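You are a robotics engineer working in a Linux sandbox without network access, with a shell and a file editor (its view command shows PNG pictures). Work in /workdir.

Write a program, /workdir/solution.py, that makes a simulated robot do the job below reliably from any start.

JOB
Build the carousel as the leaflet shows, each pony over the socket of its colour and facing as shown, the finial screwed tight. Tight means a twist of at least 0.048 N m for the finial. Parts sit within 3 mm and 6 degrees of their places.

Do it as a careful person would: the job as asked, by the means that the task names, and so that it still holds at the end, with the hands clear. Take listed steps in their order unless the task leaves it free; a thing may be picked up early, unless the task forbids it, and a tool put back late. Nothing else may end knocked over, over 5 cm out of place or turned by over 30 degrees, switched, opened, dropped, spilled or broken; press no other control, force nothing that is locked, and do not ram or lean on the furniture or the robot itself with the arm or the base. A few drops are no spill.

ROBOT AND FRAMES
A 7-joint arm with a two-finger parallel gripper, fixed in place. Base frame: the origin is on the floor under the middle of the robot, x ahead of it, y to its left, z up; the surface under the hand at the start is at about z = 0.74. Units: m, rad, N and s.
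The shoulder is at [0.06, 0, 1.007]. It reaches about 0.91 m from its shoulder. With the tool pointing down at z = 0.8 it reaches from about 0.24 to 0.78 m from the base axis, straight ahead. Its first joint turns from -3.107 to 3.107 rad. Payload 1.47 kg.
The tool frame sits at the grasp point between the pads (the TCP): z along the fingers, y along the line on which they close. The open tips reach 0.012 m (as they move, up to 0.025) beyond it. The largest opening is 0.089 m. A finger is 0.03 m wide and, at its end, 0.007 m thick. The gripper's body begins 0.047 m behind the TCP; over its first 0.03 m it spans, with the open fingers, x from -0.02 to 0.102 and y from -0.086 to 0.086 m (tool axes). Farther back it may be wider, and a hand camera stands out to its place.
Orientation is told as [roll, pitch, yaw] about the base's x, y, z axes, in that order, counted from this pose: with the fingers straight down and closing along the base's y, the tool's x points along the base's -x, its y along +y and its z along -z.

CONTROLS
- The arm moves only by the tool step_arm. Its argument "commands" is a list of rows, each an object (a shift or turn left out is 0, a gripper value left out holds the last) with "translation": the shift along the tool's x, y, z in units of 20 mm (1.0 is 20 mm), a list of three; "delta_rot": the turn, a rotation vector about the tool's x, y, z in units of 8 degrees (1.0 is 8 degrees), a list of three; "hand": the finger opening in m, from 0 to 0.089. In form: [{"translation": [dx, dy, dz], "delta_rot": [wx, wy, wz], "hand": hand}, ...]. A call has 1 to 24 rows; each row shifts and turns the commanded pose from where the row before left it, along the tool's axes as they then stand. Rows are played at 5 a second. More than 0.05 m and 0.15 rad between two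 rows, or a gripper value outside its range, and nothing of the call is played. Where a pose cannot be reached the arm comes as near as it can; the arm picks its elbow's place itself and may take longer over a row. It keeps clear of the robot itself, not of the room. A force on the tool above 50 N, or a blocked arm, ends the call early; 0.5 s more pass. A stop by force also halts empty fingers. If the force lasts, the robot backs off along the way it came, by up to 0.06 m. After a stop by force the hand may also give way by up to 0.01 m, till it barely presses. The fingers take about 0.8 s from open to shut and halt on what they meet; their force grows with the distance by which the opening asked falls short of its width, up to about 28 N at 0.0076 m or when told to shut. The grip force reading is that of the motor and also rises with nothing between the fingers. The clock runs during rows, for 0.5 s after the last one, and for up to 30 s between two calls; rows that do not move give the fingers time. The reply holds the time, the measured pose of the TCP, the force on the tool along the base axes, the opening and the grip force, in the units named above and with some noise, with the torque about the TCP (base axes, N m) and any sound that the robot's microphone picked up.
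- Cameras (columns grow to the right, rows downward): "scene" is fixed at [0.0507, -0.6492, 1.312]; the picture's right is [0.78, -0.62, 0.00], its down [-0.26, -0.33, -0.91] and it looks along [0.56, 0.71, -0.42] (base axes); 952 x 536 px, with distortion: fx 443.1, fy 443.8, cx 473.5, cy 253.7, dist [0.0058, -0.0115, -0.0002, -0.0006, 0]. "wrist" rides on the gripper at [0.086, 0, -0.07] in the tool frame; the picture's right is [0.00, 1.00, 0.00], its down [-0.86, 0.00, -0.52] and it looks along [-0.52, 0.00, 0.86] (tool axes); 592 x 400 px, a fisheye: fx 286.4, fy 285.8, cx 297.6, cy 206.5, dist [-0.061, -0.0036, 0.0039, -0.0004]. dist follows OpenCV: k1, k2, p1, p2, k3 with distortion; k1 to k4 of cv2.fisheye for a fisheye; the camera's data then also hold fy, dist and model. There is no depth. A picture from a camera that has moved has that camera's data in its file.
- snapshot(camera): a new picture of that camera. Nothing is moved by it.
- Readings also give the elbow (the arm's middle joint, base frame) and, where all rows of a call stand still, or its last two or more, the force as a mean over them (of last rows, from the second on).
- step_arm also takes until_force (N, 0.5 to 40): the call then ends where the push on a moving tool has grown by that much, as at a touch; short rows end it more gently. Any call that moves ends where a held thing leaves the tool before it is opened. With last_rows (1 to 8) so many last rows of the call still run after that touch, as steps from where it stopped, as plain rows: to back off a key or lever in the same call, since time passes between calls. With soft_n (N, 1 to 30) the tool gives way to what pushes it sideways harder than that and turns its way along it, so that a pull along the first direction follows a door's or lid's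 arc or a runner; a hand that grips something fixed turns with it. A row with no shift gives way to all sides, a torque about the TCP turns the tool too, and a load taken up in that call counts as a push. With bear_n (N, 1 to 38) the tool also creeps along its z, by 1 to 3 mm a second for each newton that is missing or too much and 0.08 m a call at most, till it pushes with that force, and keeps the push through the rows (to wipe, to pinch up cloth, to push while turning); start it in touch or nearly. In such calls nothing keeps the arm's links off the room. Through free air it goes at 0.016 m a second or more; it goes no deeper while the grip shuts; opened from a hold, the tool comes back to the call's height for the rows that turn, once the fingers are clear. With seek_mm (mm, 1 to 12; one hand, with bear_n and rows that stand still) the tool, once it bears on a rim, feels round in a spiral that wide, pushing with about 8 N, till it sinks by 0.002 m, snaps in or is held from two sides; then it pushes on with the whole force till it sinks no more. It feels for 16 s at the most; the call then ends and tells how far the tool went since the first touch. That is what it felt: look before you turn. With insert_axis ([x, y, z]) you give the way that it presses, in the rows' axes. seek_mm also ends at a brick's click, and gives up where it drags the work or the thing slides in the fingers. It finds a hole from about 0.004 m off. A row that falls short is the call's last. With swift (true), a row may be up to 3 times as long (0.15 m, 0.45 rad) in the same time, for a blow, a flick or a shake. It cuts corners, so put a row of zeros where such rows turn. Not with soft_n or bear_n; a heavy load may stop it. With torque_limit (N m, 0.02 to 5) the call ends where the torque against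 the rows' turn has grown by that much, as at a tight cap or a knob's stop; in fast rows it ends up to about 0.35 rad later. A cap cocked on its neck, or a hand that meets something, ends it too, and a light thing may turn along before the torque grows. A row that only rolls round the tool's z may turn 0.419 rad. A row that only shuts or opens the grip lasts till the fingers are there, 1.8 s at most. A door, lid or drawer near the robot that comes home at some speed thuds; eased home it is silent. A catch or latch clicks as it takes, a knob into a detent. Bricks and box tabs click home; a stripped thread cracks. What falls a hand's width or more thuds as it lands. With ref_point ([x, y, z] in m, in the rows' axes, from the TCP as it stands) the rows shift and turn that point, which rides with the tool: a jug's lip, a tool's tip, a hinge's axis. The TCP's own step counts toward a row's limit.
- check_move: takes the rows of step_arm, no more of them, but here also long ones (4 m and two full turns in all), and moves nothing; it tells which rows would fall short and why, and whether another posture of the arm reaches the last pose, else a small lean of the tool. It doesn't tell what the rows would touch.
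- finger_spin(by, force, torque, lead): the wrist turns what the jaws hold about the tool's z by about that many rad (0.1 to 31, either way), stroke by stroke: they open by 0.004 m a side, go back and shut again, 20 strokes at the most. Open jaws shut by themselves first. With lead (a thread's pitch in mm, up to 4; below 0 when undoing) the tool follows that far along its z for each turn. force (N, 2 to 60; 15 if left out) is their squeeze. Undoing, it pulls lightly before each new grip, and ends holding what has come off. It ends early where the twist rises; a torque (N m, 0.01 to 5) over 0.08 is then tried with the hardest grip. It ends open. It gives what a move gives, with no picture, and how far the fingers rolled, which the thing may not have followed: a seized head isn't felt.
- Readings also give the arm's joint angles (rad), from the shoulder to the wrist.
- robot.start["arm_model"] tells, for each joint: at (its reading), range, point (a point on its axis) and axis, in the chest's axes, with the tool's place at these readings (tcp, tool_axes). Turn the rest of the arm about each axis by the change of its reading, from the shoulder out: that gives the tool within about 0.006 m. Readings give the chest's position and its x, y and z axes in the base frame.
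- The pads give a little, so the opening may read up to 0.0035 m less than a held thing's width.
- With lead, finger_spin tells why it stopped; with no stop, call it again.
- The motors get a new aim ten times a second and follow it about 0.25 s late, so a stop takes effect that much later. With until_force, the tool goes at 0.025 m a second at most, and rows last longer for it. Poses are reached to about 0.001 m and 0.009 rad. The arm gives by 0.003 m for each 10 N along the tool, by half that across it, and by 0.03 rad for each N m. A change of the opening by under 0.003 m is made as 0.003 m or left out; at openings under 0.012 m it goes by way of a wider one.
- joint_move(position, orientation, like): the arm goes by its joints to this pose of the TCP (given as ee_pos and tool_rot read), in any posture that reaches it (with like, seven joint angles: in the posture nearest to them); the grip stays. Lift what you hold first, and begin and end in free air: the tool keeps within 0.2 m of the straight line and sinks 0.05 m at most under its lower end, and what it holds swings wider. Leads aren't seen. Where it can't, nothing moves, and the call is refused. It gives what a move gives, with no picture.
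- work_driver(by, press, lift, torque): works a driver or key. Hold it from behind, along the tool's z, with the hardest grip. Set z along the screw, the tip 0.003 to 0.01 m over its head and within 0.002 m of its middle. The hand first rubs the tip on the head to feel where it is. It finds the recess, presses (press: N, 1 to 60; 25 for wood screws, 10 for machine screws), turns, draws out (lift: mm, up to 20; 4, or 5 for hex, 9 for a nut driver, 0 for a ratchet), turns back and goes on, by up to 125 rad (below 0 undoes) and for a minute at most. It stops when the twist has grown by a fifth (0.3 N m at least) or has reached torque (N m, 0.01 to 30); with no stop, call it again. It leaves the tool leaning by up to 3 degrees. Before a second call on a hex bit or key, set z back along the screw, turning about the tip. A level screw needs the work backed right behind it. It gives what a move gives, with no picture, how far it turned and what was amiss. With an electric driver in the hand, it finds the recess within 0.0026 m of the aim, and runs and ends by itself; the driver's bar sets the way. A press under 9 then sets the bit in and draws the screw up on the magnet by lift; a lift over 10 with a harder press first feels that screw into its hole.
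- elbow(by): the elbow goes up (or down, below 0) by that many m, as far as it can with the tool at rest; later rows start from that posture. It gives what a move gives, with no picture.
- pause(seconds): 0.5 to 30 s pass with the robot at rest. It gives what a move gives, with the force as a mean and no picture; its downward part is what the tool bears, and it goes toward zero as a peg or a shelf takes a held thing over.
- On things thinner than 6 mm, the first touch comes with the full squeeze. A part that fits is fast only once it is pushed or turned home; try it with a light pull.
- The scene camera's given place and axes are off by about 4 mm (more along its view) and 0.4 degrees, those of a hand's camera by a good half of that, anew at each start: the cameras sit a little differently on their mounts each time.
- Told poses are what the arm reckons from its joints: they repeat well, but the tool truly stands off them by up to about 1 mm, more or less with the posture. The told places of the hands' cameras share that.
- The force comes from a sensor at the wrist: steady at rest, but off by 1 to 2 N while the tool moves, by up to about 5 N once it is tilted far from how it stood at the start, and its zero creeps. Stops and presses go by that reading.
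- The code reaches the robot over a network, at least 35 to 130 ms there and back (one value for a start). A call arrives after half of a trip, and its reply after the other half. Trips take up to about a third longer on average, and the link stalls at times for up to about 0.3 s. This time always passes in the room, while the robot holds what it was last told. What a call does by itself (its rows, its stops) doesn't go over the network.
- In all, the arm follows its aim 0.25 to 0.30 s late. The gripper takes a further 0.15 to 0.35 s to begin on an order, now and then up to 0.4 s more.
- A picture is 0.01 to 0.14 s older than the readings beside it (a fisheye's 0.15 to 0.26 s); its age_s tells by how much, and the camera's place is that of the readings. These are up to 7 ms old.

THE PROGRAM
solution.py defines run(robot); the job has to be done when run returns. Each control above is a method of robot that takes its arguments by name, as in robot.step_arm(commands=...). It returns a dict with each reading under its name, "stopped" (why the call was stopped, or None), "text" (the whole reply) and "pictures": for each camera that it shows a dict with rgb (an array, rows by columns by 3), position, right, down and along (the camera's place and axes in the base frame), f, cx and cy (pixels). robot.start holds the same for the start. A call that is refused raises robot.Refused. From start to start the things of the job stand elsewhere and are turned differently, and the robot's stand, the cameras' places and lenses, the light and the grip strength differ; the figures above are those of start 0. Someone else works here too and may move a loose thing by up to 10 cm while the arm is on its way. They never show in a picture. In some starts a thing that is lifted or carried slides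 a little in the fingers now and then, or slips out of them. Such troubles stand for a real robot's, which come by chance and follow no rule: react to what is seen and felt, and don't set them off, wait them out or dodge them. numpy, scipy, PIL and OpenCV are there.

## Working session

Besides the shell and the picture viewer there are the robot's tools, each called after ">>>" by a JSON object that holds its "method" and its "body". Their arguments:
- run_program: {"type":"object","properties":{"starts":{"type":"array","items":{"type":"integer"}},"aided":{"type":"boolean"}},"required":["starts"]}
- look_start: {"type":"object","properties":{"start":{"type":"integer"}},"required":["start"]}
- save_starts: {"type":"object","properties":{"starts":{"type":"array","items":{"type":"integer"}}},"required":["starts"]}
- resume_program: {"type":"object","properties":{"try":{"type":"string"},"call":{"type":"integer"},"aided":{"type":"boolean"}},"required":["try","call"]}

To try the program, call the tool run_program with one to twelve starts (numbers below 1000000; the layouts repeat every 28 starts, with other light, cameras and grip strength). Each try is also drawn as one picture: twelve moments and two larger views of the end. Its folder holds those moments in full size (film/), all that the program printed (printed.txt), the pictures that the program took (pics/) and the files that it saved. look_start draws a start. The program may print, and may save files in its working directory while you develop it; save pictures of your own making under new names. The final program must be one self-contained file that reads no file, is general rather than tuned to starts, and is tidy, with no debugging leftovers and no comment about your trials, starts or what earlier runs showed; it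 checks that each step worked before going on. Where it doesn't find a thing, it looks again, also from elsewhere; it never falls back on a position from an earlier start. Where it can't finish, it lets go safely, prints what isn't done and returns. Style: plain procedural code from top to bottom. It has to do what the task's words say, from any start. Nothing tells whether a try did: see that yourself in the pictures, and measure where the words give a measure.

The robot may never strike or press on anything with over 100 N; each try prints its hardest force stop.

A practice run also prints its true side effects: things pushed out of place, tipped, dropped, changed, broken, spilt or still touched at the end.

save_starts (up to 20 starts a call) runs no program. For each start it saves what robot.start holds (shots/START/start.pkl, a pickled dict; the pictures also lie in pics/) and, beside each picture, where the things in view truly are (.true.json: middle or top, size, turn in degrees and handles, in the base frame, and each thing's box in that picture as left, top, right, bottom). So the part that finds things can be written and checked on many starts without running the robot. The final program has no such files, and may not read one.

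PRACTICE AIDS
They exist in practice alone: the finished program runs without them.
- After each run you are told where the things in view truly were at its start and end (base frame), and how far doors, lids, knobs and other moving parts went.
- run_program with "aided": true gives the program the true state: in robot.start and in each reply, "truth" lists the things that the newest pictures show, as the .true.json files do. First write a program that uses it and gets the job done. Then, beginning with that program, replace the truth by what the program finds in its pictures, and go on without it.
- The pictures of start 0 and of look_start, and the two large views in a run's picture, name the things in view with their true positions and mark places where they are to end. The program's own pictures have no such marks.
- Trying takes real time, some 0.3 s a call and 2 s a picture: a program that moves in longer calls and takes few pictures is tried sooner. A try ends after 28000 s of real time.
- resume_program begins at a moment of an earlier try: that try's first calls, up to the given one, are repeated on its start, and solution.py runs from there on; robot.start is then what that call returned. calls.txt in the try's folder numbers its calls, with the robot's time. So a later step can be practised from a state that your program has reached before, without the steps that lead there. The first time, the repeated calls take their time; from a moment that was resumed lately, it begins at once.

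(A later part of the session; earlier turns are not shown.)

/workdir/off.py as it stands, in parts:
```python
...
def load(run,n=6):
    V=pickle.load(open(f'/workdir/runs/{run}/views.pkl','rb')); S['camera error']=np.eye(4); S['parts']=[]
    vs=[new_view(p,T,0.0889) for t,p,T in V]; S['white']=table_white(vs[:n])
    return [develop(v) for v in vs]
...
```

View /workdir/runs/021_start100/film.png

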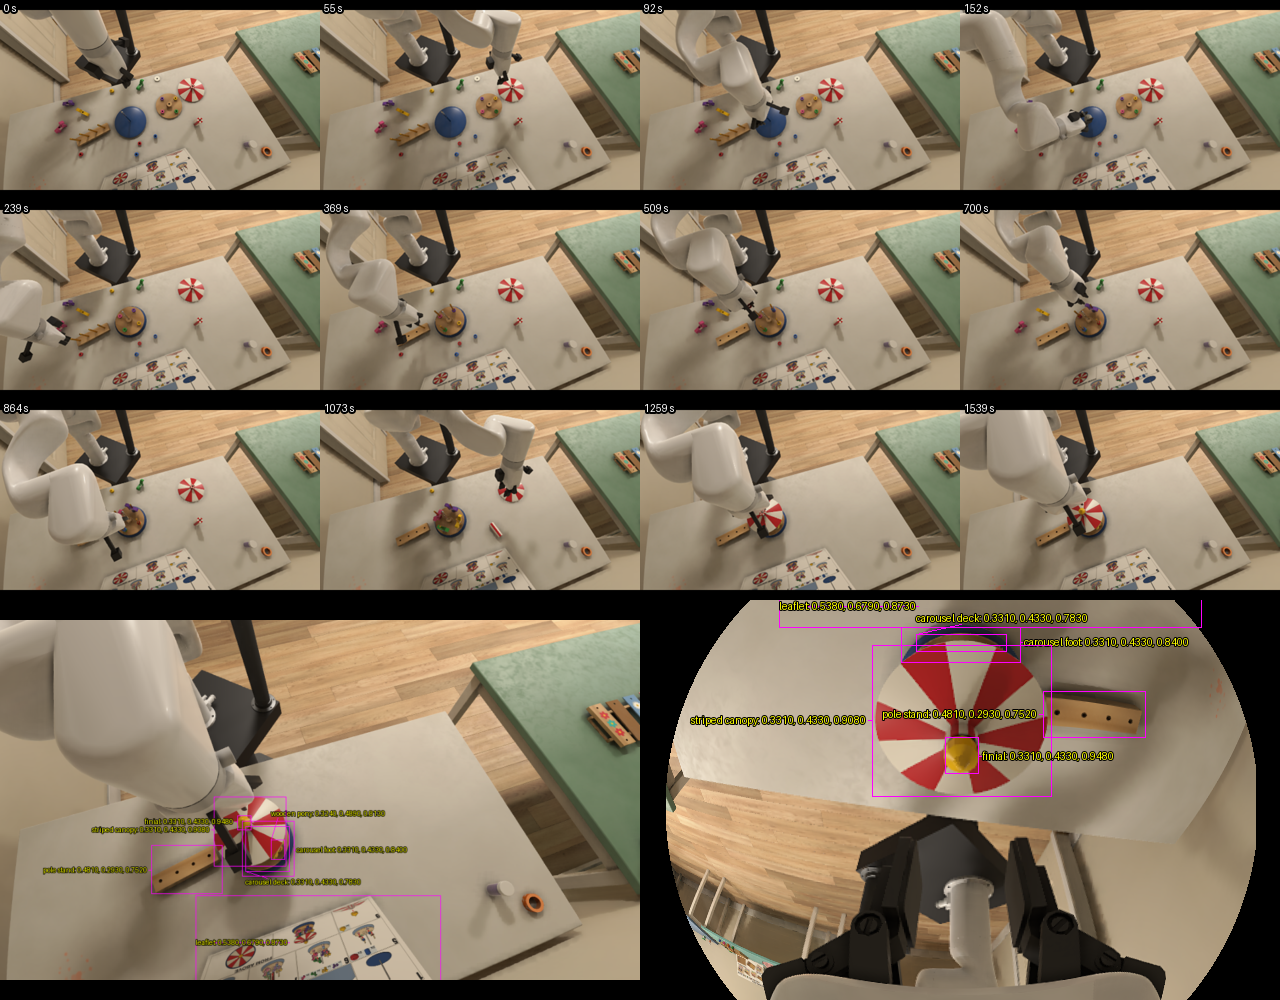

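```bash
cd /workdir && cat runs/021_start100/printed.txt | cut -c1-200 | head -5; cat > chk.py <<'E'
import numpy as np, cv2, json, glob
# deck (x,y,yaw), ponies (x,y,z,yaw), poles and beads (x,y,z), as told at the end of each try
D={100:((331,433,-86),[(324,489,813,-177)],[]),
103:((411,389,63),[(434,441,813,153),(359,413,829,-118),(388,339,813,-27),(462,368,829,63)],[(386,339,827),(386,340,793),(461,365,801),(437,440,793),(461,364,827),(361,415,801)]),
106:((414,72,54),[(366,102,829,-126),(385,24,813,-35),(463,42,829,54)],[(382,26,827),(460,40,801),(382,26,793),(460,40,827)]),
109:((446,108,58),[(397,136,829,-123),(419,59,813,-32),(495,80,829,57)],[(493,78,827),(416,61,793),(399,138,801),(416,61,827)]),
112:((475,-45,12),[(530,-32,813,101),(422,-60,813,-78),(491,-99,829,12)],[(422,-57,827),(464,10,801),(421,-57,793),(488,-99,827),(487,-99,801)]),
115:((465,338,-105),[(453,283,813,-16),(519,328,829,74),(476,394,813,164),(410,349,829,-104)],[(450,284,827)]),
118:((391,384,-107),[(377,330,813,-15),(405,439,813,162),(336,396,829,-107)],[(338,400,801),(337,399,827)]),
121:((437,382,81),[(444,438,813,170),(382,389,829,-100)],[(446,437,827),(382,391,801)]),
124:((509,101,41),[(550,139,813,131),(470,141,829,-140),(469,62,813,-51),(547,60,829,41)],[(467,64,827),(546,58,801),(466,65,793),(545,58,827),(472,143,801)]),
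127:((559,55,46),[(595,99,813,135),(516,93,829,-134)],[(519,95,827),(518,95,801),(597,96,827)])}
u=lambda a:np.array([np.cos(np.radians(a)),np.sin(np.radians(a))])
ims=[]
for s,((x,y,w),P,Q) in D.items():
    A=[w+90*k for k in range(4)]; c=np.array([x,y])
    e=[];g=[]
    for p in P:
        a=min(A,key=lambda a:np.linalg.norm(c+56*u(a)-p[:2])); e.append(np.linalg.norm(c+56*u(a)+3*u(a+90)-p[:2])); g.append(abs((p[3]-a-90+180)%360-180))
    e+=[min(np.linalg.norm(c+56*u(a)-q[:2]) for a in A) for q in Q]
    calls=open(f'runs/021_start{s}/calls.txt').read().split('\n'); spins=[l for l in calls if 'finger_spin' in l]
    print(s,'worst offset %.1f mm, worst pony turn %d deg'%(max(e),max(g)),'spins',len(spins))
    best=None
    for f in sorted(glob.glob(f'runs/021_start{s}/pics/*_wrist.png'),key=lambda f:int(f.split('/')[-1].split('_')[0]))[-30:]:
        j=json.load(open(f[:-3]+'json')); im=cv2.imread(f)
        d=np.array([x/1e3,y/1e3,0.83])-j['position']; q=np.array([d@j[k] for k in('right','down','along')]); r=np.hypot(*q[:2]); uv=q[:2]/r*np.arctan2(r,q[2])*j['f']+(j['cx'],j['cy'])
        if not(0.2<np.linalg.norm(d)<0.3 and abs(uv[0]-296)<60 and 110<uv[1]<190): continue
        a,b=int(uv[0]),int(uv[1]); crop=im[max(b-110,0):max(b-110,0)+250,a-125:a+125]
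        h=cv2.cvtColor(crop,cv2.COLOR_BGR2HSV); red=(((h[...,0]<6)|(h[...,0]>174))&(h[...,1]>130)).mean()
        if red<0.1: best=crop,f
    im=cv2.resize(np.clip(best[0]*1.25,0,255).astype(np.uint8),(380,380),interpolation=cv2.INTER_CUBIC); cv2.putText(im,str(s)+' '+best[1].split('/')[-1][:3],(4,18),0,0.6,(0,255,255),2); ims.append(im)
cv2.imwrite('v/a.png',np.vstack([np.hstack(ims[:5]),np.hstack(ims[5:])]))
E
python3 chk.py
```

```text
column: it slipped from the fingers
The carousel is built and the finial is tight.
100 worst offset 0.4 mm, worst pony turn 1 deg spins 8
103 worst offset 1.8 mm, worst pony turn 1 deg spins 7
106 worst offset 2.0 mm, worst pony turn 1 deg spins 7
109 worst offset 0.9 mm, worst pony turn 1 deg spins 7
112 worst offset 1.8 mm, worst pony turn 1 deg spins 8
115 worst offset 1.8 mm, worst pony turn 1 deg spins 8
118 worst offset 1.6 mm, worst pony turn 2 deg spins 7
121 worst offset 1.4 mm, worst pony turn 1 deg spins 8
124 worst offset 1.2 mm, worst pony turn 2 deg spins 8
127 worst offset 1.8 mm, worst pony turn 1 deg spins 8
```

View /workdir/v/a.png

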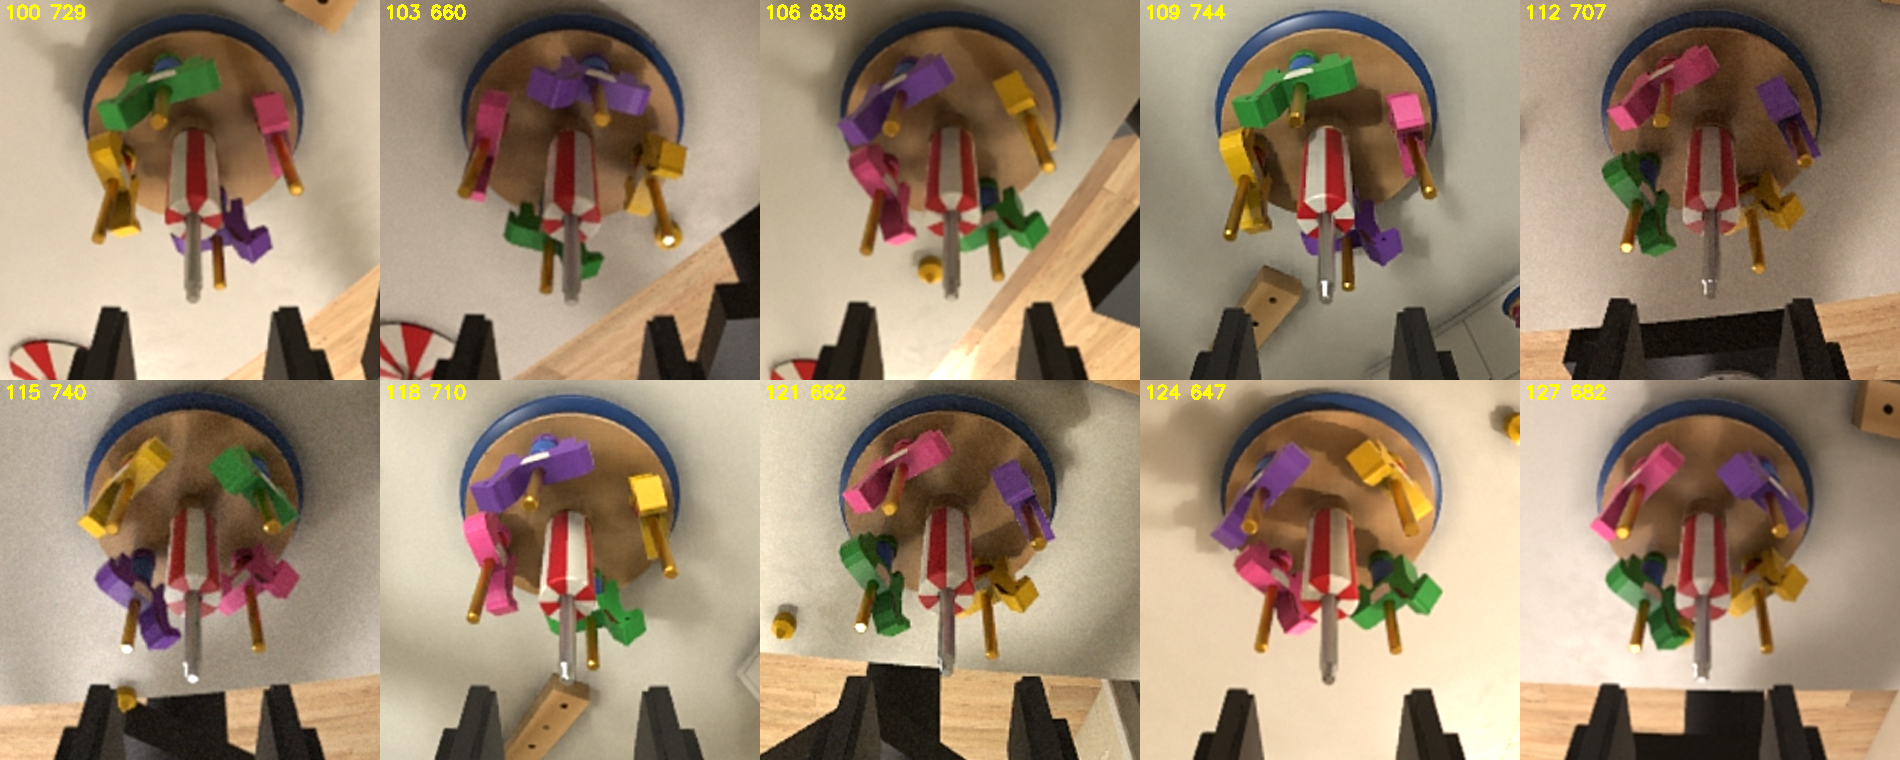

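```bash
cd /workdir && cat > chk2.py <<'E'
exec(open('chk.py').read().split('ims=[]')[0])
LATE={100:729,103:660,106:839,109:744,112:707,115:740,118:710,121:662,124:647,127:682}
HU={'purple':(122,146),'pink':(152,174),'green':(45,82),'yellow':(17,32)}
def proj(j,p):
    d=np.array(p)/1e3-j['position']; q=np.array([d@j[k] for k in('right','down','along')]); r=np.hypot(*q[:2]); t=np.arctan2(r,q[2])
    return q[:2]/r*t*(1+j['dist'][0]*t*t)*j['f']+(j['cx'],j['cy']),np.linalg.norm(d)
ims=[]
for s,((x,y,w),P,Q) in D.items():
    fs=sorted(glob.glob(f'runs/021_start{s}/pics/*_wrist.png'),key=lambda f:int(f.split('/')[-1].split('_')[0]))
    f=f'runs/021_start{s}/pics/{LATE[s]}_wrist.png'; j=json.load(open(f[:-3]+'json')); h=cv2.cvtColor(cv2.imread(f),cv2.COLOR_BGR2HSV); names=[]
    for k in range(4):
        a=w+90*k; pts=np.array([proj(j,[*(np.array([x,y])+56*u(a)+t*u(a+90)),z])[0] for t in range(-20,30,2) for z in range(815,840,3)]).astype(int); v=h[pts[:,1],pts[:,0]]
        names.append(max(HU,key=lambda n:((v[:,0]>=HU[n][0])&(v[:,0]<=HU[n][1])&(v[:,1]>(170 if n=='yellow' else 70))).sum()))
    near=[]
    for f in fs[14:40]:
        j=json.load(open(f[:-3]+'json')); uv,d=proj(j,[x,y,785])
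        if 0.19<d<0.27 and abs(uv[0]-296)<110 and 90<uv[1]<210: near.append((f,j,uv))
    f,j,uv=near[2]; im=cv2.copyMakeBorder(cv2.imread(f),200,200,200,200,0); o=uv.astype(int)-125
    im=cv2.resize(np.clip(im[o[1]+200:o[1]+450,o[0]+200:o[0]+450]*1.25,0,255).astype(np.uint8),(380,380),interpolation=cv2.INTER_CUBIC)
    for k,n in enumerate(names):
        p=((proj(j,[*(np.array([x,y])+80*u(w+90*k)),785])[0]-o)*1.52).astype(int); cv2.putText(im,n,(int(np.clip(p[0]-28,0,315)),int(p[1])+5),0,0.6,(0,0,0),4); cv2.putText(im,n,(int(np.clip(p[0]-28,0,315)),int(p[1])+5),0,0.6,(255,255,255),1)
    cv2.putText(im,str(s),(4,18),0,0.6,(0,255,255),2); ims.append(im)
cv2.imwrite('v/a.png',np.vstack([np.hstack(ims[:5]),np.hstack(ims[5:])]))
E
python3 chk2.py; grep -h "fing" runs/016_start8/log.txt | tail -3 | cut -c1-230; cmp solution.py runs/021_start127/solution.py && echo same
```

```text
  #645 fing 0  at (483 23 964) e (-0.5 0.6 -1.2) F (0.2 -0.3 0.1) w 37.8 6.283 
  #647 fing 0  at (483 23 964) e (-1.0 0.5 -0.5) F (0.2 -0.4 0.0) w 38.2 5.794 the twist at the wrist rose to the torque asked for
  #649 fing 0  at (484 23 964) e (0.1 0.5 0.0) F (0.3 -0.5 -0.1) w 38.2 0.017 the twist at the wrist rose to
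same
```

View /workdir/v/a.png

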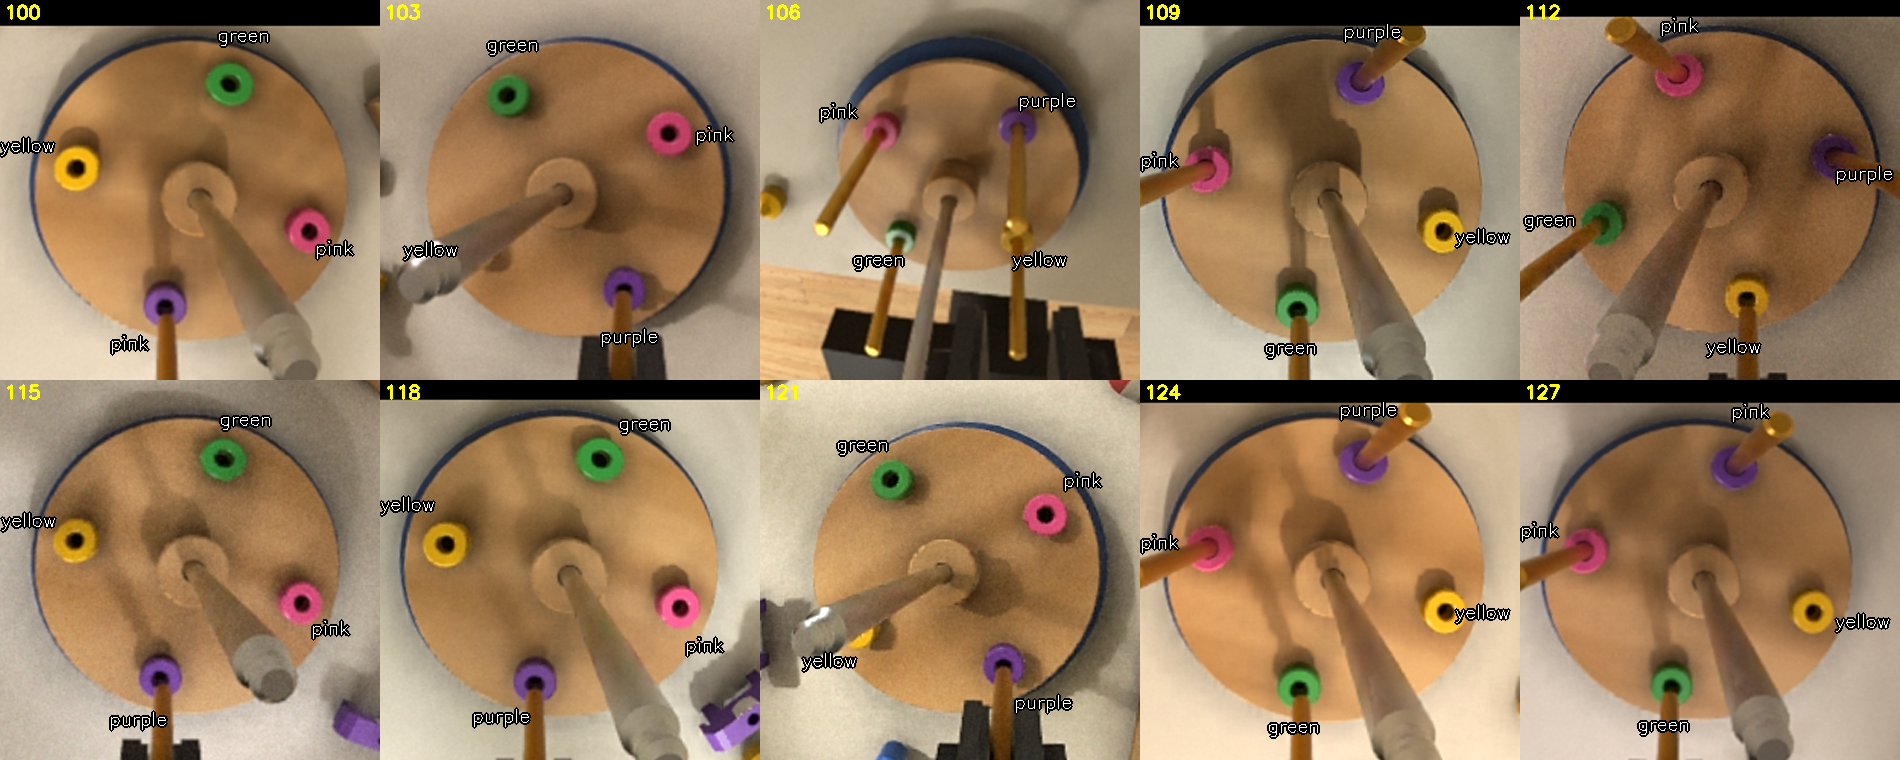

